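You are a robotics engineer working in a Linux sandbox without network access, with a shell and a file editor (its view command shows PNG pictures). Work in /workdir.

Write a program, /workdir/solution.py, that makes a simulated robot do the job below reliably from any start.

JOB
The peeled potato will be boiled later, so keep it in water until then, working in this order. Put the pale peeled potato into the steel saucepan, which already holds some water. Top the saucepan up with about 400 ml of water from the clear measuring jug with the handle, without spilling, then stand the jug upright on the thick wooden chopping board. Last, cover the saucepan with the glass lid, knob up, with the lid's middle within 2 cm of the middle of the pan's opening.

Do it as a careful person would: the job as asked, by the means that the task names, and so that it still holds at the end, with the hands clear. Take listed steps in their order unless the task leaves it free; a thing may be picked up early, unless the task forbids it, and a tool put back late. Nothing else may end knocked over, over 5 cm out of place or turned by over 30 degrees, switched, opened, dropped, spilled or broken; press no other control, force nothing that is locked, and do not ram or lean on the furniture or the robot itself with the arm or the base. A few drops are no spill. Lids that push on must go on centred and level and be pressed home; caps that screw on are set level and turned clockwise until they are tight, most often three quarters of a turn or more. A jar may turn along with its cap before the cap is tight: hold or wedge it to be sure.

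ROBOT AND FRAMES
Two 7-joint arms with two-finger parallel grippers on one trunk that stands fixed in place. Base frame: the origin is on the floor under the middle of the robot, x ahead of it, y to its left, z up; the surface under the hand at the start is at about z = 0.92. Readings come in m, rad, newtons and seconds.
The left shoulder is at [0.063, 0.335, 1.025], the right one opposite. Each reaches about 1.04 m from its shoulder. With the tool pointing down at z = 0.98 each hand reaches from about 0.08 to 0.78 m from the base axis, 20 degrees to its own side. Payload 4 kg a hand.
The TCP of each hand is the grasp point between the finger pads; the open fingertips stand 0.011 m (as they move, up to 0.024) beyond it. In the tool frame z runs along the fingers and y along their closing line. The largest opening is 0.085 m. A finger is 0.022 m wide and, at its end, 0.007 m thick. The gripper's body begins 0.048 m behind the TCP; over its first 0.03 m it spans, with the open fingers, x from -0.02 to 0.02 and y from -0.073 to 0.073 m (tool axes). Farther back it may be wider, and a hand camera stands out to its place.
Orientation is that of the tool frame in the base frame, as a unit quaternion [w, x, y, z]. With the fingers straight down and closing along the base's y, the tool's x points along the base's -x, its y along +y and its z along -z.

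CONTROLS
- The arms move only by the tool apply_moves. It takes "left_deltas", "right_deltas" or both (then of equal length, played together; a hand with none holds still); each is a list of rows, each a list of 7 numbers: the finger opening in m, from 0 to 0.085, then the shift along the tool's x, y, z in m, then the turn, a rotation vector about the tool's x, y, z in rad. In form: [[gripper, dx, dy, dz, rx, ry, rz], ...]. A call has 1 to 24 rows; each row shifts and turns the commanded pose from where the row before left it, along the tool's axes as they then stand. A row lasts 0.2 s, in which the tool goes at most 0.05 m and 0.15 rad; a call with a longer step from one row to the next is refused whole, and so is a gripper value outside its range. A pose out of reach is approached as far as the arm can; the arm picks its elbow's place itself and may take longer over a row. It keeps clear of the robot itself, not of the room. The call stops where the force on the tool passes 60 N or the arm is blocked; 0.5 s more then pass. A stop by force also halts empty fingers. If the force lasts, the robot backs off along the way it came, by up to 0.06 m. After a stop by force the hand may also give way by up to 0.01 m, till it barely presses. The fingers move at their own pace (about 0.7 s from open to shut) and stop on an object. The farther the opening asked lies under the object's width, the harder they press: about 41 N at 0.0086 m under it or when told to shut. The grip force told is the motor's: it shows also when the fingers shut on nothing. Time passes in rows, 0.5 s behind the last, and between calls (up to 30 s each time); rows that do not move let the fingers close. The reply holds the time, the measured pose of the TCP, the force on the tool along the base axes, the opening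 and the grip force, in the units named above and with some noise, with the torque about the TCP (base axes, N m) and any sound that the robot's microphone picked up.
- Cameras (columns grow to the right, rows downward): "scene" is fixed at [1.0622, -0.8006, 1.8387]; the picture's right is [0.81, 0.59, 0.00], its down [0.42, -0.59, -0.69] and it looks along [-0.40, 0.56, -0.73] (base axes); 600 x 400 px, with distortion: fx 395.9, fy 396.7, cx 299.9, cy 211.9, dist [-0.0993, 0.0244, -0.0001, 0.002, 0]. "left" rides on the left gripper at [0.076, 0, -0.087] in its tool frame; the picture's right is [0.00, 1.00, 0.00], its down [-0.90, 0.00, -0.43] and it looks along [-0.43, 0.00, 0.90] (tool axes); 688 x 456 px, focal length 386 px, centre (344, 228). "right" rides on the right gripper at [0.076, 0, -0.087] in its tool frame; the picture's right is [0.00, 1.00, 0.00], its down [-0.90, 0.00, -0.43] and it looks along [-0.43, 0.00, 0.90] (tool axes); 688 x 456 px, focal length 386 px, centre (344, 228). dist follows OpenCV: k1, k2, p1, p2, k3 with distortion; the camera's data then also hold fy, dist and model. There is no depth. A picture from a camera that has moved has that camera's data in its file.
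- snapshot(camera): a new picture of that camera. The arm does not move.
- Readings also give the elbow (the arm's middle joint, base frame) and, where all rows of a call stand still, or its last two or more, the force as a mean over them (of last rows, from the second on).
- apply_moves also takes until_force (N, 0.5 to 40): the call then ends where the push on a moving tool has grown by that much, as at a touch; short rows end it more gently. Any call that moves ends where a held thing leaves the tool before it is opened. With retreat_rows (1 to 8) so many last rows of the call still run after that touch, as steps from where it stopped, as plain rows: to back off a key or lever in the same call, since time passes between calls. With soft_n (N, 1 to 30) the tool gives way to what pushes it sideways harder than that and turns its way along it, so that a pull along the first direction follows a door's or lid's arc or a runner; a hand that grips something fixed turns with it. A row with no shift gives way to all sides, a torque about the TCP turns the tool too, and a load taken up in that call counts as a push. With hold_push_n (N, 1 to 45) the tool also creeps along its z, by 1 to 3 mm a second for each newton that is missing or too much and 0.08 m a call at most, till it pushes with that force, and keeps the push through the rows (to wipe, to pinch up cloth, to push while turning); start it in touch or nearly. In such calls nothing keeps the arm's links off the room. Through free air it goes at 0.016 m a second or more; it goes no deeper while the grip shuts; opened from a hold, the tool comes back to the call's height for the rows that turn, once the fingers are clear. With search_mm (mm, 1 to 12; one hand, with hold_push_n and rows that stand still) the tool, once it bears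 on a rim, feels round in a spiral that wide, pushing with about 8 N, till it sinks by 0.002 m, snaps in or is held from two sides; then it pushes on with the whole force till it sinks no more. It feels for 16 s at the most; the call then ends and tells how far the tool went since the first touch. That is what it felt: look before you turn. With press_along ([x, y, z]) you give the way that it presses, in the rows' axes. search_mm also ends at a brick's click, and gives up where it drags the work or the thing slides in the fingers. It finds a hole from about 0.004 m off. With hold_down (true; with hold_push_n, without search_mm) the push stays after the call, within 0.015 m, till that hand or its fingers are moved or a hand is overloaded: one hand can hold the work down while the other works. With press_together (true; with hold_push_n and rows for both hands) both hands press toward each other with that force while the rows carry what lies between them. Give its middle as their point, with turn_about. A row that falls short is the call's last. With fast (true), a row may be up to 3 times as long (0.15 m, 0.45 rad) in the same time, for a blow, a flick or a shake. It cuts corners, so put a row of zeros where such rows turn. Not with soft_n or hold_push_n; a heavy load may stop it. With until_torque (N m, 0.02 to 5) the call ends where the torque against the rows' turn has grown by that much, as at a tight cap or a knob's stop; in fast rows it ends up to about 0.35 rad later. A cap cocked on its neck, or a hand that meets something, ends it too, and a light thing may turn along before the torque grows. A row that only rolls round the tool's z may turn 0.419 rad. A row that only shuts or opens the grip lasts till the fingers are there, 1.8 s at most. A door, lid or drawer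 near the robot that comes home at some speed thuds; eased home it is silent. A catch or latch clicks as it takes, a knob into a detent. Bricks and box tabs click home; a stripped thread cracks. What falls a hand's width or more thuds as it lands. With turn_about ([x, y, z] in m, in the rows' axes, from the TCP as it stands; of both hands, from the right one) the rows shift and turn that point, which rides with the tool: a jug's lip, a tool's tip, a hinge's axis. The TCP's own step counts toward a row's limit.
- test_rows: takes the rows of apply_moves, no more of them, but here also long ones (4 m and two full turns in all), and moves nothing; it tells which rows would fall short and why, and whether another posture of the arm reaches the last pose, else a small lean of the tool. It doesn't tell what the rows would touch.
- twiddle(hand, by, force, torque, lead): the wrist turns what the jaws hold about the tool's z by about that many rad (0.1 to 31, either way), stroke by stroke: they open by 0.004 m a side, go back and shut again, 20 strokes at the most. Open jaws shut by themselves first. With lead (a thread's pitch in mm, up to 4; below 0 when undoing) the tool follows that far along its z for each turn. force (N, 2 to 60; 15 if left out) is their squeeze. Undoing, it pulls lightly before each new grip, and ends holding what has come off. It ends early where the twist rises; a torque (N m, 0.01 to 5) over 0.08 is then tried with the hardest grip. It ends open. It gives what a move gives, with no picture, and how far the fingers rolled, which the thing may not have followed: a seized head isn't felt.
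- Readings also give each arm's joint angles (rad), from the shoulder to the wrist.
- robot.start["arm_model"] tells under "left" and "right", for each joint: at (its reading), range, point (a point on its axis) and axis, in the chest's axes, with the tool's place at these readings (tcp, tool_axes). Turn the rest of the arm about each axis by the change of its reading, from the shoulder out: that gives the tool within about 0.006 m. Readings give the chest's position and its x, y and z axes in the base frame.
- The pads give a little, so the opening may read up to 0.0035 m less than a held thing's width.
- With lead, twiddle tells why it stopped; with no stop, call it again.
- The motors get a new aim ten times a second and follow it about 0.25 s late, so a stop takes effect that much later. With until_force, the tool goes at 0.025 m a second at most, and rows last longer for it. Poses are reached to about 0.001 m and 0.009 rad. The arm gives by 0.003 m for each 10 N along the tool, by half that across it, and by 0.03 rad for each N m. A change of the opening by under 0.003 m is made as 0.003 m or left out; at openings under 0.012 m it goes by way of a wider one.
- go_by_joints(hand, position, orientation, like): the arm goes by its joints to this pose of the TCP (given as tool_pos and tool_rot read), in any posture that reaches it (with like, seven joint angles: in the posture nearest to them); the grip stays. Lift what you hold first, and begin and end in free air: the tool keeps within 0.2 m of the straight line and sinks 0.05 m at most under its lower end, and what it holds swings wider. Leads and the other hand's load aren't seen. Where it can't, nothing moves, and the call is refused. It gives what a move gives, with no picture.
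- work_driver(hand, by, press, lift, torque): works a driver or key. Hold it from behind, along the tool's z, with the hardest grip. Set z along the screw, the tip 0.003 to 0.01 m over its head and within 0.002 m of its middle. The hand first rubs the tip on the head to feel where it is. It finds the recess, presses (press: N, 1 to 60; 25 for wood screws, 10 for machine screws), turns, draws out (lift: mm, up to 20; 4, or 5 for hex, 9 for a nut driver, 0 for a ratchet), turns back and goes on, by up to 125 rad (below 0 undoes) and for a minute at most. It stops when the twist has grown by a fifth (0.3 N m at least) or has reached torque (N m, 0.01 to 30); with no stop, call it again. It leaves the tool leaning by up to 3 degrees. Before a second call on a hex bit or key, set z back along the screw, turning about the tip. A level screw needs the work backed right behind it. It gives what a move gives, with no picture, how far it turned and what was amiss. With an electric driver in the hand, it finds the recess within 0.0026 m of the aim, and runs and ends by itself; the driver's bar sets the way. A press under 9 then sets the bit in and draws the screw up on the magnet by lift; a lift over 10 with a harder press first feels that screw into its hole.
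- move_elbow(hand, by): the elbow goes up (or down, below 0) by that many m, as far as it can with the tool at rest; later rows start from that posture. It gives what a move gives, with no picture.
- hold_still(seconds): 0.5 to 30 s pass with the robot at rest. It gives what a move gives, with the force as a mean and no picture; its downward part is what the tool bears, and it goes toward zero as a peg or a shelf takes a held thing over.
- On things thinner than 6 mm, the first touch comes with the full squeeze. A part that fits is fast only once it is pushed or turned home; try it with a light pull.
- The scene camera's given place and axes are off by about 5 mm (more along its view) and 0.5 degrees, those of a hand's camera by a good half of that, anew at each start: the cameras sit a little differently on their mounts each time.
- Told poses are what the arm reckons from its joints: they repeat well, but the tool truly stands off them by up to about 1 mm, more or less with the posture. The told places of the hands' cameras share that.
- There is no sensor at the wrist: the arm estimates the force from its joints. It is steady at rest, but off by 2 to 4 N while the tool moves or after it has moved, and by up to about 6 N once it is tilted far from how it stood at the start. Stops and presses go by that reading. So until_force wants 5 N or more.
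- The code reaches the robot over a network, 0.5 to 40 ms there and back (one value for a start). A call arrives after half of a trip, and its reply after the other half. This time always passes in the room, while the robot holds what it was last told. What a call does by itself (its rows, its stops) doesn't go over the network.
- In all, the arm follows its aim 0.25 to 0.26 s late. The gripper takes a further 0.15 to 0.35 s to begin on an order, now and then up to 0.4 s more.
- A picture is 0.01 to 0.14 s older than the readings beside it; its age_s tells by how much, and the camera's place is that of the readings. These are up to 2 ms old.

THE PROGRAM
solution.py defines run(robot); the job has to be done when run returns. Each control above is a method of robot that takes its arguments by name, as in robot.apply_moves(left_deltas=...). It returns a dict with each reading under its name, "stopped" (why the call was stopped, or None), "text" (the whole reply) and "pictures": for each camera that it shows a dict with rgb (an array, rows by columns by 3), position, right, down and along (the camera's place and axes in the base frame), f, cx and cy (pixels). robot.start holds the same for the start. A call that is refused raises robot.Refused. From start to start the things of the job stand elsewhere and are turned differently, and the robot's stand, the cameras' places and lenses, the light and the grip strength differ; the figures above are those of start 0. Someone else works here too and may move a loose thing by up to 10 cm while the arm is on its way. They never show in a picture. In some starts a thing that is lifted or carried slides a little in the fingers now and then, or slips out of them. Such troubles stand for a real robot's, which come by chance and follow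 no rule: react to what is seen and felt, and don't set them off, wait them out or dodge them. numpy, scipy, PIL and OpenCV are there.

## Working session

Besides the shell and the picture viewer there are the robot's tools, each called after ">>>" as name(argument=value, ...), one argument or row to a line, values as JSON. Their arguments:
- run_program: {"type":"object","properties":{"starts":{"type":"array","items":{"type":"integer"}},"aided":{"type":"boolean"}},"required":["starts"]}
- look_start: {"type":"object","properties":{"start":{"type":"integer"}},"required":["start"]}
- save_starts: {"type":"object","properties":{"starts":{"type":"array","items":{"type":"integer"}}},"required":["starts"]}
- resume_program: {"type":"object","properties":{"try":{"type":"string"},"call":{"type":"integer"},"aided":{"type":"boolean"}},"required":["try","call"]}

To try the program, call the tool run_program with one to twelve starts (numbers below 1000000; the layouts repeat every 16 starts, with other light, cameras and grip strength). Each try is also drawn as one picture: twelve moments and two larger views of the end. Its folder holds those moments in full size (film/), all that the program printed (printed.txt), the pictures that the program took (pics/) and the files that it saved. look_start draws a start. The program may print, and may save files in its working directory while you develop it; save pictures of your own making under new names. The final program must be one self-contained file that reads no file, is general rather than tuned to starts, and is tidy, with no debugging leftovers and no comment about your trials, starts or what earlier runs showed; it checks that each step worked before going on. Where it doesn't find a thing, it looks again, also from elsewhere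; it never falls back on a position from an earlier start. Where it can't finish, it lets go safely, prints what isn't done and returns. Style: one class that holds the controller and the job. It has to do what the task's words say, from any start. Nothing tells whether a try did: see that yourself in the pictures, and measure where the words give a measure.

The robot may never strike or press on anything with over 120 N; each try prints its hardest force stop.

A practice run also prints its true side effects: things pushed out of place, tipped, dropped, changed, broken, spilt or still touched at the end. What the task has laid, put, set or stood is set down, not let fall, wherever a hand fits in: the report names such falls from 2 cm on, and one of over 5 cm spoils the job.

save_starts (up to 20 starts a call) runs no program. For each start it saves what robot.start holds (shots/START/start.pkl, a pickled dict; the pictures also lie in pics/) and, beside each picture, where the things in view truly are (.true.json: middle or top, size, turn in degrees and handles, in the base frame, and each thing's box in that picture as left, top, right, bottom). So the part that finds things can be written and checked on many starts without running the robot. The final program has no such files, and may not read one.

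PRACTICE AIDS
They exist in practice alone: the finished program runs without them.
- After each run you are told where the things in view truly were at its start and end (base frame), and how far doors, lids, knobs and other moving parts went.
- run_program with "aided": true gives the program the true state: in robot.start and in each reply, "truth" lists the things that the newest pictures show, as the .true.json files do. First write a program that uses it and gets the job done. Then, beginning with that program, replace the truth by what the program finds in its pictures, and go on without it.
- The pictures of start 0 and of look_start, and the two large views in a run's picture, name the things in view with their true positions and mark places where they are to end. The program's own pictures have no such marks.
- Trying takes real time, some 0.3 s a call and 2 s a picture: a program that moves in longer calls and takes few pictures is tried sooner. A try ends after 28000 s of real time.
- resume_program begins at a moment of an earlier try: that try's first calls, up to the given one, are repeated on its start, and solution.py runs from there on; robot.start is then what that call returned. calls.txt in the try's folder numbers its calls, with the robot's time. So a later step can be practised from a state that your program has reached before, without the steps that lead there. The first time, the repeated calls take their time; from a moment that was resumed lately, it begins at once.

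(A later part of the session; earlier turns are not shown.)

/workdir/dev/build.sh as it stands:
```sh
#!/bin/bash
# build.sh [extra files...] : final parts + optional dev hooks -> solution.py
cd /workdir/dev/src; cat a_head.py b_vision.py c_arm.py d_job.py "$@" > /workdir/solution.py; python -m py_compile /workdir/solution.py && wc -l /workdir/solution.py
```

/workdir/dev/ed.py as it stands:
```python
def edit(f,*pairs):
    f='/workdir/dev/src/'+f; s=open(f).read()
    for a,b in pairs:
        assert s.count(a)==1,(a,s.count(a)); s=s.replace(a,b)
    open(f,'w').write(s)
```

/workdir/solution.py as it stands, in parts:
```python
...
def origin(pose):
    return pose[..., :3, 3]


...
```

```bash
cd /workdir; sed -n 420,720p solution.py
```

```text
    levels = np.arange(0.012, 0.135, 0.0005)
    scores = np.array([match([pic], ring(0.0478 + 0.069 * level, level), jug) for level in levels])
    return np.interp(levels[np.argmax(scores * (1 + 12 * levels))], *WATER_AT_LEVEL)


# The arms

FINGERS_DOWN = frame(axes=np.diag([1.0, -1.0, -1.0]))


def shoulder(hand):
    return np.array([0.063, 0.335 * SIDE[hand], 1.025])


def bearing(hand, pose):
    return azimuth(origin(pose) - shoulder(hand))


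def posture(hand, tools):
    """With the elbow up: how far within the arm's limits tool poses are, and the last joint's angle."""
    upper, fore = 0.4208, 0.3143
    wrist = origin(tools) - 0.3095 * tools[..., :3, 2] - shoulder(hand)
    way, reach = unit(wrist), norm(wrist, axis=-1)
    along = np.minimum((reach ** 2 + upper ** 2 - fore ** 2) / (2 * reach), upper)[..., None]
    elbow = along * way + np.sqrt(upper ** 2 - along ** 2) * unit(UP - way * way[..., 2:])
    forearm = np.einsum("...i,...ij->...j", unit(wrist - elbow), tools[..., :3, :3])
    bend, roll = np.arccos(forearm[..., 2]), azimuth(forearm)
    return np.min([8 * (0.728 - reach), 2.0 - bend, 0.5 * (2.95 - np.abs(roll))], 0), roll


def elbow_up(hand, tool):
    """Rough joint angles of the plain posture for a tool pose."""
    return [float(-SIDE[hand] * bearing(hand, tool)), 0.1, 0, 1.3, 0, 1.4, float(-SIDE[hand] * posture(hand, tool)[1])]


def reached(goal, tool):
    miss = inv(goal) @ tool
    return norm(origin(miss)) < 0.01 and Rotation.from_matrix(miss[:3, :3]).magnitude() < 0.08


def ease(hand, *tools):
    """How easily the arm reaches all of some tool poses, up to 0.25; below 0 it may not."""
    room = np.min([posture(hand, poses)[0] for poses in tools], 0)
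    return 0.25 * (1 - np.exp(-np.maximum(room, 0) / 0.12)) + 3 * np.minimum(room, 0)


def pointing(place, side, lean=0.0, toward=0.0):
    """A tool pose with the camera at an azimuth and the fingers leaning from straight down toward another."""
    return frame(place, turn(lean * np.cross(heading(toward), UP)) @ turn(side * UP)) @ FINGERS_DOWN


def viewing(place, along, top=0.0):
    """The tool pose whose camera looks along a direction from a place, the picture's top at an azimuth."""
    along = unit(along)
    right = unit(np.cross(along, heading(top)))
    return frame(place, np.column_stack([right, np.cross(along, right), along])) @ inv(CAMERA)


def backed(tool, distance):
    return tool @ frame([0, 0, -distance])


def paced(paths, speed, rate):
    """Split paths of equal length into calls: poses one row apart that start and end gently."""
    turns = [Rotation.from_matrix(path[:, :3, :3]) for path in paths]
    shifts = np.max([norm(np.diff(origin(path), axis=0) / speed, axis=1) for path in paths], 0)
    angles = np.max([(each[:-1].inv() * each[1:]).magnitude() for each in turns], 0)
    clock = np.append(0, np.cumsum(np.maximum(shifts, angles / rate) + 1e-6))
    calls = int(np.ceil(clock[-1] / 21))
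    rows = np.arange(np.ceil(clock[-1] / calls) + 3) + 0.5
    ramp = np.cumsum(np.minimum(np.minimum(rows, rows[::-1]), 3))
    for call in range(calls):
        times = np.minimum((call + ramp / ramp[-1]) / calls * clock[-1], clock[-1])
        yield [frame(np.column_stack([np.interp(times, clock, x) for x in origin(path).T]),
                     Slerp(clock, each)(times).as_matrix()) for path, each in zip(paths, turns)]


def rows_through(start, poses, opening):
    steps = inv(np.concatenate([[start], poses[:-1]])) @ poses
    rotvecs = Rotation.from_matrix(steps[:, :3, :3]).as_rotvec()
    return np.column_stack([np.full(len(steps), opening), origin(steps), rotvecs]).tolist()


def grasps(hand, kind, pose):
    """Ways to take a thing, as tool poses in its own axes, and how much each is to be avoided."""
    outward = bearing(hand, pose) - yaw_of(pose)
    options = []
    if kind == "jug":
        # The wall is pinched beside the handle, on the side from which the camera sees the scale.
        for angle in rad(np.arange(-34, -63, -2)):
            place = 0.0558 * heading(angle) + 0.114 * UP
            options.append((pointing(place, angle - np.pi / 2, rad(4), angle + np.pi), 0.2 * abs(angle + rad(40))))
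    elif kind == "lid":
        for swing, lean in rad(grid([-60, -30, 0, 30, 60], [0, 12])):
            place = 0.06 * UP - 0.012 * lean * heading(outward + swing)
            options.append((pointing(place, outward + swing, lean, outward + swing), 0.05 * abs(swing) - 0.1 * lean))
    else:
        for side, lean in rad(grid([0, 180], np.arange(0, 46, 5))):
            z = pointing(UP, 0.0, lean, outward)[:3, 2]
            y = unit(np.cross(z, heading(side)))
            options.append((frame((0.025 + 0.03 * abs(y[2])) * UP, np.column_stack([np.cross(y, z), y, z])), lean))
    return map(np.array, zip(*options))


class PotatoJob:
    """Controller and job. A step that goes wrong raises RuntimeError and is begun again."""

    def __init__(self, robot):
        self.robot = robot
        self.faults = (RuntimeError, robot.Refused)
        self.readings = dict(robot.start)
        self.opening = dict.fromkeys(SIDE, OPEN)
        self.mount = {}
        for hand in SIDE:
            pic = {**robot.start["pictures"][hand], "pose": self.tool(hand) @ CAMERA}
            self.mount[hand] = frame(mount_error(pic, self.tool(hand))) @ CAMERA
        self.known = {}             # pose of each thing where it was last seen or set down
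        self.home = {}              # pose from which each thing was taken
        self.hand = None            # the hand that takes things in this step
        self.load = None            # what it holds
        self.grasp = None           # the load's pose in the tool's axes as it was taken
        self.grip = None            # the same as last seen
        self.water = None           # what the jug holds
        self.water_left = None      # what it is to hold after pouring
        self.pours = 0              # how often it has been tilted all the way to that
        self.troubles = 0           # how often the present step has gone wrong
        self.random = np.random.default_rng(0)

    # The job

    def run(self):
        steps = [("find the things", lambda: len(self.known.keys() - {"bowl"}) == 5, self.find_all),
                 ("put the potato into the saucepan", self.potato_is_in, self.put_potato),
                 ("pour the water and stand the jug on the board", self.jug_is_done, self.use_jug),
                 ("cover the saucepan", self.lid_is_on, self.put_lid)]
        for index, (name, is_done, act) in enumerate(steps):
            if not self.achieve(name, is_done, act):
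                print("Not done:", "; ".join(step[0] for step in steps[index:]))
                break
        else:
            print("Done.")
        self.recover()

    def achieve(self, name, is_done, act):
        """Act until a look shows that the step is done."""
        self.troubles = 0
        for attempts_left in range(ATTEMPTS, -1, -1):
            try:
                if is_done():
                    return True
                if attempts_left:
                    act()
            except self.faults as fault:
                print(f"Trouble ({name}): {fault}")
                self.recover()
                self.troubles += 1
        return False

    def find_all(self):
        self.survey("board", "bowl", "saucepan", "jug", "lid", "potato")

    def potato_is_in(self):
        self.locate("saucepan")
        self.locate("potato")
        return apart(self.known["potato"], self.known["saucepan"]) < 0.06

    def put_potato(self):
        self.take("potato")
        middle = placed(self.grip, POTATO[None] * UP)[0]
        place = origin(self.known["saucepan"]) + (PAN_FLOOR + POTATO[2]) * UP
        swings = rad(np.arange(-180, 180, 15))
        tools = upright(place, yaw_of(self.tool(self.hand) @ FINGERS_DOWN) + swings) @ FINGERS_DOWN @ frame(-middle)
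        rest = self.choose(tools, ease(self.hand, tools, raised(tools, 0.13)) - 0.03 * np.abs(swings))
        self.carry(rest, 0.1)
        self.confirm(OTHER[self.hand], "saucepan", 0.012)
        self.lower(rest)
        self.confirm(OTHER[self.hand], "saucepan", 0.012)
        self.release()

    def jug_is_done(self):
        self.water = water_in(self.locate("jug"), self.known["jug"])
        if self.water_left is None:
            if self.water < 0.9 * AMOUNT:
                raise RuntimeError("too little water is seen in the jug")
            self.water_left = max(self.water - AMOUNT, 0)
        return self.poured() and self.board_margin(origin(self.known["jug"])) > 0.05

    def poured(self):
        return self.water < self.water_left + 0.12 * AMOUNT or self.pours > 1

    def use_jug(self):
        self.survey("board", "bowl")
        if not self.poured():
            self.locate("saucepan")
            self.locate("jug")
        self.take("jug")
        if not self.poured():
            self.pour()
        self.stand_jug()

    def pour(self):
        """Tilt the jug about its lip over the pan until it keeps only what is to be left."""
        first, last = np.interp([self.water, self.water_left], *TILT_FOR_WATER)
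        ways = rad(grid(np.arange(40, 161, 10), [0, 15, 30, 45]))
        jugs = np.array([self.pouring(way, np.linspace(0, last + rad(6), 9)) for way in ways])
        way = self.choose(ways, ease("right", *(jugs @ inv(self.grip)).swapaxes(0, 1))
                          - 2 * origin(jugs)[:, 4:, 2].mean(1) - 0.02 * ways[:, 1])

        def tilt_to(tilt, rate):
            now = self.tool("right")
            tools = self.pouring(way, np.linspace(tilt_of(now @ self.grip), tilt, 20)) @ inv(self.grip)
            self.follow({"right": np.concatenate([[now], tools[1:]])}, 0.015, rate)

        self.carry(self.pouring(way, np.zeros(1))[0] @ inv(self.grip), 0.1)
        self.confirm("left", "saucepan", 0.012)
        if not self.check_grip(0.02):
            raise RuntimeError("it can't be seen how the jug is held")
        try:
            tilt_to(first - rad(10), rad(3))
            self.confirm("left", "saucepan", 0.012)
            for tilt in (*np.linspace(first, last, 4), last):
                self.check_grip(0.042)
                tilt_to(tilt, rad(1))
            self.robot.hold_still(seconds=2.5)
            self.pours += 1
        finally:
            if self.load:
                tilt_to(0.0, rad(3))
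        self.check_grip()

    def pouring(self, way, tilts):
        """Poses of the jug at tilts; way is the spout's first azimuth and its swing before water flows."""
        share = np.minimum(tilts / rad(40), 1)
        spouts = way[0] + way[1] * share
        lips = origin(self.known["saucepan"]) + 0.13 * UP - (0.07 - 0.028 * share)[:, None] * heading(spouts)
        jugs = upright(lips, spouts + np.pi) @ frame(axes=turn(np.outer(tilts, [0, -1, 0]))) @ frame(-JUG_LIP)
        return raised(jugs, np.maximum(self.shortfall(placed(jugs, HULL["jug"]), 0.008, "jug") + 0.02, 0))

    def stand_jug(self):
        spots = grid(np.linspace(-0.14, 0.14, 15), np.linspace(-0.14, 0.14, 15), rad(np.arange(0, 360, 20)))
        jugs = self.known["board"] @ upright(spots * [1, 1, 0] + BOARD * UP, spots[:, 2])
        tools = jugs @ inv(self.grip)
        crowding = (np.maximum(self.shortfall(placed(jugs, HULL["jug"]), 0.03, "jug", "board"), 0)
                    + np.maximum(0.24 - apart(jugs, self.known["saucepan"]), 0))
        travel = apart(tools, self.tool("right"))
        jug = self.choose(jugs, ease("right", tools, raised(tools, 0.04)) - 5 * crowding - 0.1 * travel)
        self.station({"left": self.stand_by("left", "board")})
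        self.confirm("left", "board", 0.025)
        self.carry(jug @ inv(self.grip), 0.02)
        self.confirm("left", "board", 0.025)
        self.check_grip()
        self.carry(jug @ inv(self.grip), 0.02)
        self.lower(jug @ inv(self.grip))
        self.release()

    def lid_is_on(self):
        pic = self.locate("lid")
        lid = self.known["lid"]
        if apart(lid, self.known["saucepan"]) > 0.012:
            return False
        # A rim that shows beside the lid's own belongs to a pan that has been moved.
        rims = round_things(pic, "saucepan", self.places("saucepan", 0.12))
        return all(apart(rim, lid) < 0.012 for score, rim in rims if score > 0.5)

    def put_lid(self):
        self.locate("saucepan")
        self.locate("lid")
        self.take("lid")
        pan = self.known["saucepan"]
        swing = bearing(self.hand, pan) - bearing(self.hand, self.known["lid"])
        lid = upright(origin(pan) + PAN_SEAT * UP, yaw_of(self.known["lid"]) + swing)
        self.carry(lid @ inv(self.grip), 0.1)
        self.check_grip()
        self.carry(lid @ inv(self.grip), 0.02)
        self.confirm(OTHER[self.hand], "saucepan", 0.012)
        self.lower(lid @ inv(self.grip))
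        self.release()

    def recover(self):
        """Put back what is held, or else set it down where it is, and take the hands clear."""
        def put_back():
            self.carry(self.home[self.load] @ inv(self.grip), 0.03)
            self.lower(self.home[self.load] @ inv(self.grip))
            self.release()

        def let_go():
            self.move(raised(self.tool(self.hand), -0.2), 0.004, guard=7)
            self.release()

        for action in (put_back, put_back, let_go):
            with suppress(*self.faults):
                if self.load:
                    action()
        with suppress(*self.faults):
            if self.hand and not self.load:
                self.withdraw()
                self.station({hand: self.vantage(hand, *VANTAGES[1]) for hand in SIDE})

    # Handling things

    def take(self, kind):
```

```bash
cd /workdir; sed -n 720,1003p solution.py
```

```text
    def take(self, kind):
        """Grasp a located thing, watching it on the way down, and lift it."""
        hand = self.hand = self.hand_for(kind)
        options, costs = grasps(hand, kind, self.known[kind])
        tools = self.known[kind] @ options
        crowding = np.maximum(self.shortfall(placed(tools, HAND_HULL), 0.008, kind) + 0.004, 0)
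        reach = ease(hand, tools, backed(tools, HOVERS[kind][0]), raised(tools, 0.11))
        grasp = self.choose(options, reach - costs - 20 * crowding)
        for height in HOVERS[kind]:
            self.move(backed(self.known[kind] @ grasp, height))
            pose = self.confirm(hand, kind, LEEWAY[kind][0])
            if kind != "potato":    # it has no sharp outline, and is best placed from farther off
                self.known[kind] = pose
        self.set_opening(OPENINGS[kind][0])
        if self.move(self.known[kind] @ grasp, 0.005, guard=9):
            raise RuntimeError(f"the hand met something on its way to the {kind}")
        if kind != "jug":
            self.confirm(hand, kind, LEEWAY[kind][1])
        else:
            score, grip = jug_in_hand(self.look(hand), self.tool(hand), inv(grasp))
            if score < SEEN_IN_HAND or norm(origin(grip @ grasp)) > LEEWAY[kind][1]:
                raise RuntimeError("the jug's wall is not between the fingers")
        self.set_opening(0.0)
        if not WIDTHS[kind][0] < self.width(hand) < WIDTHS[kind][1]:
            self.set_opening(OPENINGS[kind][0])
            raise RuntimeError(f"the fingers did not close on the {kind}")
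        self.load, self.grasp, self.grip = kind, inv(grasp), inv(grasp)
        if kind not in self.home or apart(self.known[kind], self.known["saucepan"]) > 0.15:
            self.home[kind] = self.known[kind]
        self.carry(self.tool(hand), 0.02)
        self.check_grip()

    def check_grip(self, most_slide=np.inf):
        """See how the jug or the lid now sits in the fingers; tell whether that could be seen."""
        finder = {"jug": jug_in_hand, "lid": lid_in_hand}.get(self.load)
        if not finder:
            return False
        score, grip = finder(self.look(self.hand), self.tool(self.hand), self.grasp)
        if score > SEEN_IN_HAND:
            self.grip = grip
        if (origin(self.grip) - origin(self.grasp))[2] > most_slide:
            raise RuntimeError(f"the {self.load} has slid too far in the fingers")
        return score > SEEN_IN_HAND

    def carry(self, goal, slack):
        """Bring the load over a goal pose of the tool, passing over whatever is within slack of its way."""
        path = self.route(self.hand, goal)
        lifts = self.shortfall(placed(path @ self.grip, HULL[self.load]), slack, self.load) + 0.025
        heights = origin(path)[:, 2] + np.maximum(lifts, 0)
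        heights = np.minimum(np.maximum.accumulate(heights), np.maximum.accumulate(heights[::-1])[::-1])
        lifted = raised(path, heights - origin(path)[:, 2])
        self.follow({self.hand: np.concatenate([path[:1], lifted])}, (0.025, 0.025, 0.004), 0.1)

    def lower(self, rest):
        """Lower the load until it bears on what is under it, as it should at a pose of the tool."""
        touched = self.move(raised(rest, -0.02), 0.003, guard=7)
        if not touched or (origin(self.tool(self.hand)) - origin(rest))[2] > 0.035:
            raise RuntimeError(f"the {self.load} did not come to rest where it should")

    def release(self):
        pose = self.tool(self.hand) @ self.grip
        place = origin(pose) * [1, 1, 0]
        kind, self.load = self.load, None
        self.known[kind] = upright(place + self.floor(kind, place) * UP, yaw_of(pose))
        self.set_opening(OPENINGS[kind][1])
        self.withdraw()

    def withdraw(self):
        """Draw the empty hand back until it is above all things, then open it."""
        tool = self.tool(self.hand)
        distance = min(TABLE + 0.23 - origin(tool)[2], 0.2)
        if distance > 0.005:
            self.follow({self.hand: np.array([tool, backed(tool, distance)])}, 0.02, 0.1, strict=False)
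        self.set_opening(OPEN)

    def choose(self, options, merits):
        """The best option or, in a step that keeps going wrong, one of the nearly best."""
        return options[self.random.choice(np.flatnonzero(merits >= merits.max() - 0.03 * max(self.troubles - 1, 0)))]

    # What is where

    def board_margin(self, places):
        """How far within the board's edge places are."""
        board = self.known["board"]
        return (BOARD[:2] - np.abs((places - origin(board)) @ board[:3, :2])).min(-1)

    def floor(self, kind, places):
        """Height of what a thing would rest on at places."""
        floor = np.full(places.shape[:-1], TABLE)
        if kind in HOVERS and "board" in self.known:
            floor = np.where(self.board_margin(places) > 0, TABLE + BOARD[2], floor)
        if kind in ("potato", "lid") and "saucepan" in self.known:
            on_pan = apart(frame(places), self.known["saucepan"]) < 0.075
            floor = np.where(on_pan, TABLE + (PAN_FLOOR if kind == "potato" else PAN_SEAT), floor)
        return floor

    def places(self, kind, reach):
        """Where a thing could stand: within reach of its known place or, with no reach, anywhere."""
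        low, high = (origin(self.known[kind]) + way * reach for way in (-1, 1)) if reach else ([0.15, -0.8], [1.05, 0.8])
        step = 0.02 if kind == "board" else 0.004
        places = grid(np.arange(low[0], high[0], step), np.arange(low[1], high[1], step), 0.0)
        places[:, 2] = self.floor(kind, places)
        if kind in ("bowl", "saucepan") and "board" in self.known:
            places = places[(self.board_margin(places) > 0) == (kind == "bowl")]
        return places

    def shortfall(self, points, slack, *ignored):
        """How far each set of points has to rise to be above the table and all things within slack."""
        tops = np.full(points.shape[:-1], TABLE)
        for kind in self.known.keys() - set(ignored):
            pose = self.known[kind]
            local = (points - origin(pose)) @ pose[:3, :2]
            for x, length, width, radius, height in BULK[kind]:
                gap = norm(np.maximum(np.abs(local - [x, 0]) - [length, width], 0), axis=-1) - radius
                tops = np.maximum(tops, origin(pose)[2] + height - 3 * np.maximum(gap - slack, 0))
        return (tops - points[..., 2]).max(-1)

    # Looking

    def look(self, hand):
        reply = self.robot.snapshot(camera=hand)
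        self.readings.update(reply)
        pic = dict(reply["pictures"][hand])
        return {**pic, "pose": self.tool(hand) @ self.mount[hand], "clear": finger_mask(pic, self.width(hand))}

    def spot(self, kind, pics, reach=None):
        """A thing's pose in pictures, within reach of its known place or anywhere; None if it isn't seen."""
        places, before = self.places(kind, reach), self.known.get(kind)
        if kind == "board":
            found = boards(pics, places)
        elif kind == "potato":
            found = [(score, pose) for pic in pics for floor in np.unique(places[:, 2])
                     for score, pose in potatoes(pic, floor) if self.floor(kind, origin(pose)) == floor]
        else:
            found = [item for pic in pics for item in round_things(pic, kind, places)]
            if reach:
                score, pose = refine(pics[0], kind, before)
                found.append((score + 0.1, pose))
        score, pose = max(found, key=lambda item: item[0], default=(0, None))
        if score < SEEN[kind]:
            return None
        if kind == "saucepan":
            return with_handle(min(pics, key=lambda pic: apart(pic["pose"], pose)), pose)
        if kind in ("potato", "lid") and before is not None:
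            swing = wrap(2 * (yaw_of(pose) - yaw_of(before))) / 2 if kind == "potato" else 0.0
            return upright(origin(pose), yaw_of(before) + swing)
        return pose

    def survey(self, *kinds):
        """Search the table for things from one vantage after another. The bowl need not be there."""
        pics = []
        for vantage in VANTAGES:
            self.station({hand: self.vantage(hand, *vantage) for hand in SIDE})
            pics += [self.look(hand) for hand in SIDE]
            if len(pics) < 4 and kinds != ("board", "bowl"):
                continue
            missing = []
            for kind in kinds:
                pose = self.spot(kind, pics, 0.14 if kind == "board" and kind in self.known else None)
                if pose is None:
                    missing.append(kind)
                else:
                    self.known[kind] = pose
            if not set(missing) - {"bowl"}:
                return
        raise RuntimeError("not seen: " + ", ".join(missing))

    def locate(self, kind):
        """Find a thing exactly, from above, with the other hand standing by; give the picture."""
        for _ in range(4):
            hand, expected = self.hand_for(kind), self.known[kind]
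            self.station({hand: self.view_from_above(hand, kind), OTHER[hand]: self.stand_by(OTHER[hand], "saucepan")})
            pic = self.look(hand)
            pose = self.spot(kind, [pic], 0.14)
            if pose is None:
                self.survey(kind)
                continue
            self.known[kind] = pose
            if apart(pose, expected) < 0.04 and hand == self.hand_for(kind):
                return pic
        raise RuntimeError(f"the {kind} can't be made out from above")

    def confirm(self, hand, kind, tolerance):
        """Check that a thing still stands at its known place; give its pose as seen."""
        pose, known = self.spot(kind, [self.look(hand)], 0.12), self.known[kind]
        turned = kind in ("potato", "jug") and pose is not None and abs(yaw_of(inv(known) @ pose)) > 0.2
        if pose is None or apart(pose, known) > tolerance or turned:
            raise RuntimeError(f"the {kind} is not seen where it was")
        return pose

    def hand_for(self, kind):
        return "left" if kind != "jug" and origin(self.known[kind])[1] > 0 else "right"

    def view_from_above(self, hand, kind):
        target, outward = origin(self.known[kind]), bearing(hand, self.known[kind])
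        distance = 0.34 if kind in ("potato", "lid") else 0.42
        leans = rad(np.arange(0, 46, 5))
        rays = np.outer(np.sin(leans), heading(outward)) - np.outer(np.cos(leans), UP)
        tools = np.array([viewing(target - distance * ray, ray, outward) for ray in rays])
        return self.choose(tools, ease(hand, tools) - 0.3 * leans)

    def stand_by(self, hand, kind):
        """A tool pose out of the other arm's way from which the camera sees a thing."""
        target = origin(self.known[kind])
        place = np.array([np.clip(target[0] - 0.03, 0.42, 0.54), target[1] + 0.42 * SIDE[hand], TABLE + 0.43])
        return viewing(place, unit(target + 0.08 * UP - place) - 0.4 * UP, rad(25) * SIDE[hand])

    def vantage(self, hand, x, y, lean):
        return viewing([x, y * SIDE[hand], TABLE + 0.5], np.array([np.tan(rad(lean)), 0, -1]))

    # Moving

    def tool(self, hand):
        turned = Rotation.from_quat(np.roll(self.readings[hand + "_tool_rot"], -1))
        return frame(self.readings[hand + "_tool_pos"], turned.as_matrix())

    def width(self, hand):
        return self.readings[hand + "_gripper_width"]

    def joints(self, hand):
        return self.readings[hand + "_joint angles"]

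    def route(self, hand, goal):
        """Tool poses to a goal. The hand, or the jug in it, goes straight and winds the way the wrist has room for."""
        start = self.tool(hand)
        body = self.grip if self.load == "jug" and hand == self.hand else FINGERS_DOWN
        first, last = start @ body, goal @ body
        swing = wrap(yaw_of(last) - yaw_of(first))
        if abs(swing) > 0.3:
            roll = -SIDE[hand] * self.joints(hand)[6]
            expected = posture(hand, goal)[1] - roll + bearing(hand, goal) - bearing(hand, start)
            swing = expected + wrap(swing - expected)
        leans = turn(np.linspace(lean_of(first), lean_of(last), 60))
        twists = turn(np.outer(yaw_of(first) + np.linspace(0, swing, 60), UP))
        return frame(np.linspace(origin(first), origin(last), 60), leans @ twists) @ inv(body)

    def move(self, goal, speed=0.045, guard=None):
        """Take the working hand to a tool pose; with a guard, stop at that force and tell whether it was met."""
        return self.follow({self.hand: self.route(self.hand, goal)}, speed, 0.14, guard)

    def station(self, goals):
        """Take empty hands to poses in free air, or as near as they get; high up, unwind the arms."""
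        self.follow({hand: self.route(hand, goal) for hand, goal in goals.items()}, 0.045, 0.14, strict=False)
        for hand, goal in goals.items():
            wound = abs(self.joints(hand)[2]) > 0.9 or not reached(goal, self.tool(hand))
            if wound and min(origin(goal)[2], origin(self.tool(hand))[2]) > TABLE + 0.28:
                orientation = np.roll(Rotation.from_matrix(goal[:3, :3]).as_quat(), 1)
                with suppress(self.robot.Refused):
                    self.readings.update(self.robot.go_by_joints(
                        hand=hand, position=origin(goal).tolist(), orientation=orientation.tolist(),
                        like=elbow_up(hand, goal)))

    def follow(self, paths, speed, rate, guard=None, strict=True):
        """Play paths at up to speed (m, also per axis) and rate (rad) a row; tell whether the guard's force was met."""
        options = {"until_force": guard} if guard else {}
        for call in paced(list(paths.values()), speed, rate):
            rows = {hand + "_deltas": rows_through(self.tool(hand), poses, self.opening[hand])
                    for hand, poses in zip(paths, call)}
            self.readings.update(self.robot.apply_moves(**rows, **options))
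            stopped = self.readings["stopped"]
            if self.load and stopped:
                self.set_opening(0.0)
            if self.load and self.width(self.hand) < WIDTHS[self.load][0]:
                kind, self.load = self.load, None
                place = origin(self.tool(self.hand) @ self.grip) * [1, 1, 0]
                self.known[kind] = frame(place + self.floor(kind, place) * UP, self.known[kind][:3, :3])
                raise RuntimeError(f"the {kind} slipped out of the fingers")
            if stopped and guard:
                return True
            if stopped:
                raise RuntimeError(stopped)
            if not all(reached(poses[-1], self.tool(hand)) for hand, poses in zip(paths, call)):
                if strict:
                    raise RuntimeError("the arm did not reach its pose")
                break
        return False

    def set_opening(self, opening):
        self.opening[self.hand] = opening
        self.readings.update(self.robot.apply_moves(**{self.hand + "_deltas": [[opening, 0, 0, 0, 0, 0, 0]]}))


def run(robot):
    PotatoJob(robot).run()
```

```bash
cd /workdir/dev; python - <<'E'
from ed import edit
edit('d_job.py',("""        low, high = (origin(self.known[kind]) + way * reach for way in (-1, 1)) if reach else ([0.15, -0.8], [1.05, 0.8])
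""","""        low, high = [0.15, -0.8], [1.05, 0.8]
        if reach:
            low, high = origin(self.known[kind]) - reach, origin(self.known[kind]) + reach
"""))
E
./build.sh; awk 'length>120{print FILENAME": "FNR}' /workdir/solution.py; cp /workdir/solution.py /workdir/dev/final_v1.py
```

```text
1005 /workdir/solution.py
```

>>> run_program(
  starts=[208,209,210,211,212,213,214,215,216,217,218,219],
)

```text
start 208: the program ran to its end; ended at 241 s after 144 calls; force stops 0; side effects: none; picture: runs/019_start208/film.png
truly, at the start (base frame, m): peeled potato middle [0.74, 0.019, 0.982], turned -71.0 degrees; saucepan middle [0.437, -0.02, 0.969], turned 180.0 degrees; measuring jug middle [0.429, -0.452, 0.992], turned -21.0 degrees; chopping board middle [0.859, -0.128, 0.94], turned -90.0 degrees; saucepan lid middle [0.405, 0.335, 0.949], turned 148.0 degrees
truly, at the end (base frame, m): saucepan middle [0.437, -0.02, 0.969], turned 180.0 degrees; measuring jug middle [0.707, -0.28, 1.032], turned -122.0 degrees; chopping board middle [0.859, -0.128, 0.94], turned -90.0 degrees; saucepan lid middle [0.521, -0.019, 1.036], turned 109.0 degrees
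Done.

start 209: the program ran to its end; ended at 314 s after 177 calls; force stops 0; side effects: none; picture: runs/019_start209/film.png
truly, at the start (base frame, m): peeled potato middle [0.69, 0.069, 0.982], turned -71.0 degrees; saucepan middle [0.387, 0.03, 0.969], turned 180.0 degrees; measuring jug middle [0.413, -0.283, 0.992], turned -39.0 degrees; chopping board middle [0.809, -0.078, 0.94], turned -90.0 degrees; saucepan lid middle [0.343, 0.293, 0.949], turned -46.0 degrees
truly, at the end (base frame, m): saucepan middle [0.387, 0.03, 0.969], turned 180.0 degrees; measuring jug middle [0.665, -0.233, 1.032], turned -101.0 degrees; chopping board middle [0.809, -0.078, 0.94], turned -90.0 degrees; saucepan lid middle [0.47, 0.029, 1.035], turned -82.0 degrees
Trouble (pour the water and stand the jug on the board): the jug has slid too far in the fingers
Trouble (cover the saucepan): the lid slipped out of the fingers
Done.

start 210: the program ran to its end; ended at 222 s after 134 calls; force stops 0; side effects: none; picture: runs/019_start210/film.png
truly, at the start (base frame, m): peeled potato middle [0.69, 0.069, 0.982], turned -71.0 degrees; saucepan middle [0.387, 0.03, 0.969], turned 180.0 degrees; measuring jug middle [0.419, -0.319, 0.992], turned 64.0 degrees; chopping board middle [0.809, -0.078, 0.94], turned -90.0 degrees; saucepan lid middle [0.327, 0.25, 0.949], turned -7.0 degrees
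truly, at the end (base frame, m): saucepan middle [0.387, 0.03, 0.969], turned 180.0 degrees; measuring jug middle [0.659, -0.229, 1.032], turned -122.0 degrees; chopping board middle [0.809, -0.078, 0.94], turned -90.0 degrees; saucepan lid middle [0.47, 0.03, 1.035], turned -17.0 degrees
Trouble (cover the saucepan): the lid is not seen where it was
Done.

start 211: the program ran to its end; ended at 213 s after 121 calls; force stops 0; side effects: none; picture: runs/019_start211/film.png
truly, at the start (base frame, m): peeled potato middle [0.69, 0.019, 0.982], turned -71.0 degrees; saucepan middle [0.371, 0.171, 0.969], turned 84.0 degrees; measuring jug middle [0.368, -0.288, 0.992], turned 26.0 degrees; chopping board middle [0.809, -0.128, 0.94], turned -90.0 degrees; saucepan lid middle [0.354, 0.469, 0.949], turned -93.0 degrees
truly, at the end (base frame, m): saucepan middle [0.371, 0.171, 0.969], turned 84.0 degrees; measuring jug middle [0.654, -0.278, 1.032], turned -141.0 degrees; chopping board middle [0.809, -0.128, 0.94], turned -90.0 degrees; saucepan lid middle [0.364, 0.088, 1.035], turned -157.0 degrees
Done.

start 212: the program ran to its end; ended at 283 s after 156 calls; force stops 0; side effects: none; picture: runs/019_start212/film.png
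truly, at the start (base frame, m): peeled potato middle [0.69, 0.069, 0.982], turned -71.0 degrees; saucepan middle [0.326, 0.002, 0.969], turned -86.0 degrees; measuring jug middle [0.327, -0.388, 0.992], turned 102.0 degrees; chopping board middle [0.809, -0.078, 0.94], turned -90.0 degrees; saucepan lid middle [0.372, 0.386, 0.949], turned -64.0 degrees
truly, at the end (base frame, m): saucepan middle [0.326, 0.002, 0.969], turned -86.0 degrees; measuring jug middle [0.644, -0.235, 1.032], turned -121.0 degrees; chopping board middle [0.809, -0.078, 0.94], turned -90.0 degrees; saucepan lid middle [0.321, 0.086, 1.035], turned -117.0 degrees
Trouble (pour the water and stand the jug on the board): the jug has slid too far in the fingers
Done.

start 213: the program ran to its end; ended at 209 s after 118 calls; force stops 0; side effects: none; picture: runs/019_start213/film.png
truly, at the start (base frame, m): peeled potato middle [0.64, 0.019, 0.982], turned -71.0 degrees; saucepan middle [0.337, -0.02, 0.969], turned 180.0 degrees; measuring jug middle [0.379, -0.238, 0.992], turned -94.0 degrees; chopping board middle [0.759, -0.128, 0.94], turned -90.0 degrees; saucepan lid middle [0.386, 0.33, 0.949], turned 92.0 degrees
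truly, at the end (base frame, m): saucepan middle [0.337, -0.02, 0.969], turned 180.0 degrees; measuring jug middle [0.609, -0.289, 1.032], turned -142.0 degrees; chopping board middle [0.759, -0.128, 0.94], turned -90.0 degrees; saucepan lid middle [0.421, -0.021, 1.035], turned 48.0 degrees
Done.

start 214: the program ran to its end; ended at 208 s after 119 calls; force stops 0; side effects: none; picture: runs/019_start214/film.png
truly, at the start (base frame, m): peeled potato middle [0.74, -0.031, 0.982], turned -71.0 degrees; saucepan middle [0.437, -0.07, 0.969], turned 180.0 degrees; measuring jug middle [0.42, -0.323, 0.992], turned -84.0 degrees; chopping board middle [0.859, -0.178, 0.94], turned -90.0 degrees; saucepan lid middle [0.454, 0.32, 0.949], turned 159.0 degrees
truly, at the end (base frame, m): saucepan middle [0.437, -0.07, 0.969], turned 180.0 degrees; measuring jug middle [0.716, -0.334, 1.032], turned -102.0 degrees; chopping board middle [0.859, -0.178, 0.94], turned -90.0 degrees; saucepan lid middle [0.52, -0.07, 1.035], turned 119.0 degrees
Done.

start 215: the program ran to its end; ended at 218 s after 123 calls; force stops 0; side effects: none; picture: runs/019_start215/film.png
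truly, at the start (base frame, m): peeled potato middle [0.64, 0.069, 0.982], turned -71.0 degrees; saucepan middle [0.327, 0.091, 0.969], turned 122.0 degrees; measuring jug middle [0.362, -0.348, 0.992], turned -11.0 degrees; chopping board middle [0.759, -0.078, 0.94], turned -90.0 degrees; saucepan lid middle [0.327, 0.531, 0.949], turned 102.0 degrees
truly, at the end (base frame, m): saucepan middle [0.327, 0.091, 0.969], turned 122.0 degrees; measuring jug middle [0.604, -0.24, 1.032], turned -142.0 degrees; chopping board middle [0.759, -0.078, 0.94], turned -90.0 degrees; saucepan lid middle [0.372, 0.022, 1.035], turned 17.0 degrees; potato middle [0.675, -0.416, 0.992], turned -134.0 degrees
Done.

start 216: the program ran to its end; ended at 220 s after 123 calls; force stops 0; side effects: none; picture: runs/019_start216/film.png
truly, at the start (base frame, m): peeled potato middle [0.69, 0.019, 0.982], turned -71.0 degrees; saucepan middle [0.35, 0.025, 0.969], turned 97.0 degrees; measuring jug middle [0.439, -0.432, 0.992], turned 140.0 degrees; chopping board middle [0.809, -0.128, 0.94], turned -90.0 degrees; saucepan lid middle [0.368, 0.499, 0.949], turned 160.0 degrees
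truly, at the end (base frame, m): saucepan middle [0.35, 0.025, 0.969], turned 97.0 degrees; measuring jug middle [0.658, -0.284, 1.032], turned -122.0 degrees; chopping board middle [0.809, -0.128, 0.94], turned -90.0 degrees; saucepan lid middle [0.362, -0.057, 1.035], turned 82.0 degrees
Done.

start 217: the program ran to its end; ended at 340 s after 189 calls; force stops 0; side effects: none; picture: runs/019_start217/film.png
truly, at the start (base frame, m): peeled potato middle [0.69, 0.019, 0.982], turned -71.0 degrees; saucepan middle [0.387, -0.02, 0.969], turned 180.0 degrees; measuring jug middle [0.431, -0.437, 0.992], turned -14.0 degrees; chopping board middle [0.809, -0.128, 0.94], turned -90.0 degrees; saucepan lid middle [0.36, 0.336, 0.949], turned 161.0 degrees
truly, at the end (base frame, m): saucepan middle [0.387, -0.02, 0.969], turned 180.0 degrees; measuring jug middle [0.654, -0.278, 1.032], turned -142.0 degrees; chopping board middle [0.809, -0.128, 0.94], turned -90.0 degrees; saucepan lid middle [0.469, -0.02, 1.035], turned 131.0 degrees
Trouble (pour the water and stand the jug on the board): the jug has slid too far in the fingers
Trouble (cover the saucepan): the lid is not seen where it was
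Trouble (cover the saucepan): the lid slipped out of the fingers
Done.

start 218: the program ran to its end; ended at 237 s after 135 calls; force stops 0; side effects: none; picture: runs/019_start218/film.png
truly, at the start (base frame, m): peeled potato middle [0.69, 0.019, 0.982], turned -71.0 degrees; saucepan middle [0.387, -0.02, 0.969], turned 180.0 degrees; measuring jug middle [0.398, -0.413, 0.992], turned -48.0 degrees; chopping board middle [0.809, -0.128, 0.94], turned -90.0 degrees; saucepan lid middle [0.38, 0.262, 0.949], turned 116.0 degrees
truly, at the end (base frame, m): saucepan middle [0.387, -0.02, 0.969], turned 180.0 degrees; measuring jug middle [0.658, -0.28, 1.032], turned -122.0 degrees; chopping board middle [0.809, -0.128, 0.94], turned -90.0 degrees; saucepan lid middle [0.471, -0.021, 1.036], turned 74.0 degrees
Trouble (cover the saucepan): the lid is not seen where it was
Done.

start 219: the program ran to its end; ended at 230 s after 134 calls; force stops 0; side effects: none; picture: runs/019_start219/film.png
truly, at the start (base frame, m): peeled potato middle [0.64, 0.019, 0.982], turned -71.0 degrees; saucepan middle [0.337, -0.02, 0.969], turned 180.0 degrees; measuring jug middle [0.325, -0.266, 0.992], turned 124.0 degrees; chopping board middle [0.759, -0.128, 0.94], turned -90.0 degrees; saucepan lid middle [0.356, 0.22, 0.949], turned -75.0 degrees
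truly, at the end (base frame, m): saucepan middle [0.337, -0.02, 0.969], turned 180.0 degrees; measuring jug middle [0.607, -0.282, 1.032], turned -142.0 degrees; chopping board middle [0.759, -0.128, 0.94], turned -90.0 degrees; saucepan lid middle [0.419, -0.02, 1.035], turned -114.0 degrees
Trouble (cover the saucepan): the lid is not seen where it was
Done.
```

View /workdir/runs/019_start215/film.png

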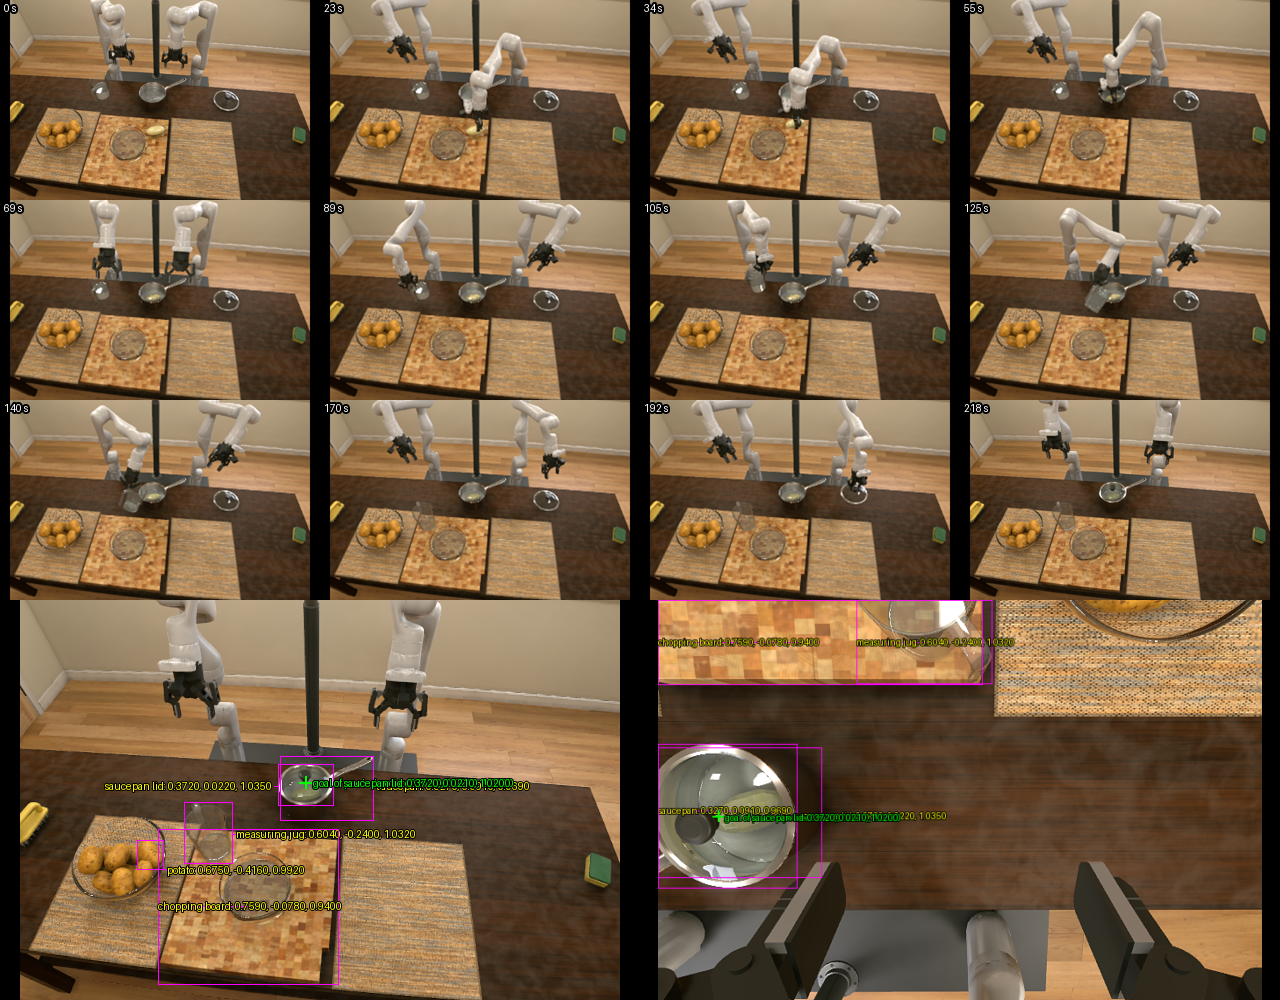

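```bash
cd /workdir; ls runs/019_start215 runs/019_start215/pics runs/019_start215/film; cat runs/019_start209/calls.txt | cut -c1-170 | sed -n 40,180p
```

```text
runs/019_start215:
calls.txt
film
film.png
pics
printed.txt
solution.py

runs/019_start215/film:
00_0s.png
01_23s.png
02_34s.png
03_55s.png
04_69s.png
05_89s.png
06_105s.png
07_125s.png
08_140s.png
09_170s.png
10_192s.png
11_218s.png

runs/019_start215/pics:
000_left.json
000_left.png
000_right.json
000_right.png
000_scene.json
000_scene.png
004_left.json
004_left.png
005_right.json
005_right.png
007_left.json
007_left.png
008_right.json
008_right.png
011_left.json
011_left.png
013_left.json
013_left.png
015_left.json
015_left.png
018_left.json
018_left.png
021_left.json
021_left.png
029_right.json
029_right.png
035_right.json
035_right.png
042_left.json
042_left.png
044_left.json
044_left.png
046_right.json
046_right.png
049_left.json
049_left.png
050_right.json
050_right.png
052_left.json
052_left.png
056_right.json
056_right.png
059_right.json
059_right.png
061_right.json
061_right.png
065_right.json
065_right.png
068_right.json
068_right.png
074_left.json
074_left.png
075_right.json
075_right.png
080_left.json
080_left.png
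081_right.json
081_right.png
083_right.json
083_right.png
086_right.json
086_right.png
088_right.json
088_right.png
090_right.json
090_right.png
097_right.json
097_right.png
099_left.json
099_left.png
103_left.json
103_left.png
104_right.json
104_right.png
113_right.json
113_right.png
116_left.json
116_left.png
118_left.json
118_left.png
120_left.json
120_left.png
122_left.json
122_left.png
125_left.json
125_left.png
128_left.json
128_left.png
131_left.json
131_left.png
136_left.json
136_left.png
139_right.json
139_right.png
148_left.json
148_left.png
40 69.7 s snapshot
41 72.4 s apply_moves
42 72.4 s snapshot
43 75.4 s apply_moves
44 75.5 s snapshot
45 78.9 s apply_moves
46 82.2 s apply_moves
47 82.2 s snapshot
48 83.9 s apply_moves
49 83.9 s snapshot
50 85.7 s apply_moves
51 89.8 s apply_moves
52 89.8 s snapshot
53 91.7 s apply_moves
54 94.2 s apply_moves
55 94.2 s snapshot
56 99.4 s apply_moves
57 104.1 s apply_moves
58 108.8 s apply_moves
59 113.5 s apply_moves
60 113.5 s snapshot
61 113.7 s snapshot
62 119.2 s apply_moves
63 124.3 s apply_moves
64 129.4 s apply_moves
65 134.5 s apply_moves
66 136.6 s apply_moves
67 137.3 s apply_moves
68 138.4 s apply_moves
69 140.1 s apply_moves
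70 141.6 s apply_moves
71 142.3 s apply_moves
72 145.7 s apply_moves
73 149.0 s apply_moves
74 151.3 s apply_moves
75 151.3 s snapshot
76 153.9 s apply_moves
77 154.0 s snapshot
78 154.0 s snapshot
79 156.7 s apply_moves
80 156.8 s snapshot
81 159.8 s apply_moves
82 159.8 s snapshot
83 164.8 s apply_moves
84 164.8 s snapshot
85 166.3 s apply_moves
86 166.3 s snapshot
87 167.9 s apply_moves
88 172.2 s apply_moves
89 172.3 s snapshot
90 174.0 s apply_moves
91 176.5 s apply_moves
92 176.5 s snapshot
93 181.3 s apply_moves
94 185.9 s apply_moves
95 185.9 s snapshot
96 186.0 s snapshot
97 191.0 s apply_moves
98 191.0 s snapshot
99 191.1 s snapshot
100 194.9 s apply_moves
101 194.9 s snapshot
102 198.1 s apply_moves
103 198.2 s snapshot
104 201.2 s apply_moves
105 201.2 s snapshot
106 204.6 s apply_moves
107 204.6 s snapshot
108 206.3 s apply_moves
109 209.3 s hold_still
110 213.2 s apply_moves
111 217.2 s apply_moves
112 217.3 s snapshot
113 219.8 s apply_moves
114 219.9 s snapshot
115 224.9 s apply_moves
116 225.0 s snapshot
117 225.1 s snapshot
118 226.9 s apply_moves
119 230.1 s apply_moves
120 230.8 s apply_moves
121 232.2 s apply_moves
122 234.1 s apply_moves
123 235.6 s apply_moves
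124 239.3 s apply_moves
125 239.3 s snapshot
126 242.0 s apply_moves
127 242.0 s snapshot
128 244.7 s apply_moves
129 244.7 s snapshot
130 247.3 s apply_moves
131 247.3 s snapshot
132 249.0 s apply_moves
133 249.0 s snapshot
134 250.7 s apply_moves
135 250.7 s snapshot
136 251.5 s apply_moves
137 254.2 s apply_moves
138 254.2 s snapshot
139 255.8 s apply_moves
140 258.4 s apply_moves
141 258.4 s snapshot
142 261.2 s apply_moves
143 261.9 s apply_moves
144 264.2 s apply_moves
145 265.9 s apply_moves
146 268.2 s apply_moves
147 270.6 s apply_moves
148 270.6 s snapshot
149 273.4 s apply_moves
150 273.4 s snapshot
151 276.1 s apply_moves
152 276.1 s snapshot
153 277.8 s apply_moves
154 277.8 s snapshot
155 279.4 s apply_moves
156 279.4 s snapshot
157 280.3 s apply_moves
158 283.0 s apply_moves
159 283.0 s snapshot
160 284.8 s apply_moves
161 287.3 s apply_moves
162 287.4 s snapshot
163 292.4 s apply_moves
164 297.3 s apply_moves
165 297.3 s snapshot
166 298.7 s apply_moves
167 298.7 s snapshot
168 302.1 s apply_moves
169 304.4 s apply_moves
170 305.1 s apply_moves
171 306.2 s apply_moves
172 308.3 s apply_moves
173 309.4 s apply_moves
174 310.9 s apply_moves
175 311.0 s snapshot
176 311.9 s apply_moves
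177 314.2 s apply_moves
```

```bash
cd /workdir; cat runs/019_start215/pics/050_right.json; echo; cat runs/019_start215/pics/000_right.json; echo; cat runs/019_start215/printed.txt; ls runs/019_start215/film; python - <<'E'
from PIL import Image
print(Image.open('/workdir/runs/019_start215/film/11_218s.png').size)
E
sed -n 1,80p dev/src/e_dev.py; ls /tmp/v | head -100
```

```text
{"position": [0.5498, -0.1791, 1.4192], "right": [-0.0004, -1.0, 0.0041], "down": [-0.9749, -0.0006, -0.2224], "along": [0.2224, -0.0041, -0.9749], "f": 386.1, "cx": 344.0, "cy": 228.0, "age_s": 0.035}
{"position": [0.2663, -0.1535, 1.3107], "right": [0.0005, 1.0, 0.0013], "down": [0.9026, -0.001, 0.4305], "along": [0.4305, 0.001, -0.9026], "f": 386.1, "cx": 344.0, "cy": 228.0, "age_s": 0.015}
Done.
00_0s.png
01_23s.png
02_34s.png
03_55s.png
04_69s.png
05_89s.png
06_105s.png
07_125s.png
08_140s.png
09_170s.png
10_192s.png
11_218s.png
(640, 400)


# ---- development hooks ----
import pickle, time
class Dev(PotatoJob):
    def __init__(s,robot):
        s.truth={}; s.n=0; s.f=open('log.txt','w'); s.t0=time.time()
        s.note_truth(robot.start)
        super().__init__(robot)
    def note_truth(s,d):
        for t in (d.get('truth') or []):
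            if isinstance(t,dict): s.truth[t['name']]=t
    def log(s,*a):
        print(f"{s.readings['clock']:6.1f}",*a,file=s.f); s.f.flush()
    def fmt(s,P): return 'None' if P is None else f"{np.round(origin(P),4).tolist()} yaw {np.degrees(yaw_of(P)):.1f} tilt {np.degrees(tilt_of(P)):.1f}"
    def tr(s,kind):
        name={'jug':'measuring jug','saucepan':'saucepan','lid':'saucepan lid','potato':'peeled potato','board':'chopping board'}.get(kind)
        t=s.truth.get(name)
        if not t: return ''
        c=np.array(t['centre'])-{'jug':0.0145,'saucepan':0.083}.get(kind,0)*heading(rad(t['yaw']))
        return f"| true {np.round(c[:2],4).tolist()} foot {t['foot_top_z'][0]} yaw {t['yaw']} tilt {t['tilt']}"
    def look(s,hand):
        pic=super().look(hand); s.note_truth(s.readings); s.n+=1
        pickle.dump({'pic':{k:v for k,v in pic.items() if k not in('rgb','clear')},'png':cv2.imencode('.png',pic['rgb'][:,:,::-1])[1],'tool':s.tool(hand),'width':s.width(hand),'truth':dict(s.truth),'known':dict(s.known),'grasp':s.grasp,'hand':hand},open(f'p{s.n:03d}.pkl','wb'))
        return pic
    def spot(s,kind,pics,reach=None):
        global max
        scores=[]
        import builtins
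        def spy(*a,**k):
            r=builtins.max(*a,**k)
            if 'default' in k: scores.append((r[0],builtins.max([0]+[sc for sc,p in a[0] if apart(p,r[1])>0.015])))
            return r
        max=spy
        try: P=super().spot(kind,pics,reach)
        finally: del max
        s.log(f'p{s.n:03d} spot',kind,reach,'score %.2f/%.2f'%scores[-1],s.fmt(P),s.tr(kind)); return P
    def check_grip(s,*a):
        ok=None
        try: ok=super().check_grip(*a); return ok
        finally: s.log_grip(ok)
    def log_grip(s,ok):
        if s.load!='potato':
            d=s.grip@inv(s.grasp)
            s.log(f'p{s.n:03d} grip',s.load,ok,'score %.2f'%LAST[0],'slide',np.round(origin(d)*1000,1).tolist(),'rot',np.round(np.degrees(Rotation.from_matrix(d[:3,:3]).as_rotvec()),1).tolist(),s.fmt(s.tool(s.hand)@s.grip),s.tr(s.load),'w',s.width(s.hand))
    def follow(s,paths,speed,rate,guard=None,strict=True):
        try: return super().follow(paths,speed,rate,guard,strict)
        finally:
            s.readings['_last_q']=[s.joints(h) for h in SIDE]
            for h,p in paths.items():
                miss=inv(p[-1])@s.tool(h)
                s.log('   move',h,np.round(origin(s.tool(h)),3).tolist(),'miss %.4f %.3f'%(norm(origin(miss)),Rotation.from_matrix(miss[:3,:3]).magnitude()),'room %.2f/%.2f'%(posture(h,p[-1])[0],posture(h,p)[0].min()),'q',np.round(s.readings[h+'_joint angles'],2).tolist(),'w',s.width(h),(s.readings['stopped'] or '')[:90])
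    def station(s,goals):
        q0={h:s.joints(h) for h in goals}; r=super().station(goals)
        if s.readings.get('_last_q')!=[s.joints(h) for h in SIDE]:
            for h in goals: s.log('   UNWOUND',h,np.round(origin(s.tool(h)),3).tolist(),np.round(s.joints(h),2).tolist(),s.readings['stopped'])
    def jug_is_done(s):
        r=super().jug_is_done(); s.log('WATER',s.water,s.water_left,'level',np.interp(s.water,*WATER_AT_LEVEL[::-1])); print('water %.0f'%s.water,end='; '); return r
    def recover(s):
        import sys; s.log('RECOVER',repr(sys.exc_info()[1])); super().recover()
    def achieve(s,name,*a):
        s.log('STEP',name,'real %.0f'%(time.time()-s.t0)); return super().achieve(name,*a)
LAST=[0]
def _spy(f):
    def g(*a):
        r=f(*a); LAST[0]=r[0]; return r
    return g
jug_in_hand=_spy(jug_in_hand); lid_in_hand=_spy(lid_in_hand)
def run(robot):
    Dev(robot).run()
a.png
b.png
m.png
mt.py
stats.py
t1.py
t10.py
t11.py
t12.py
t13.py
t14.py
t2.py
t3.py
t4.py
t5.py
t6.py
t7.py
t8.py
t9.py
tv.py
```

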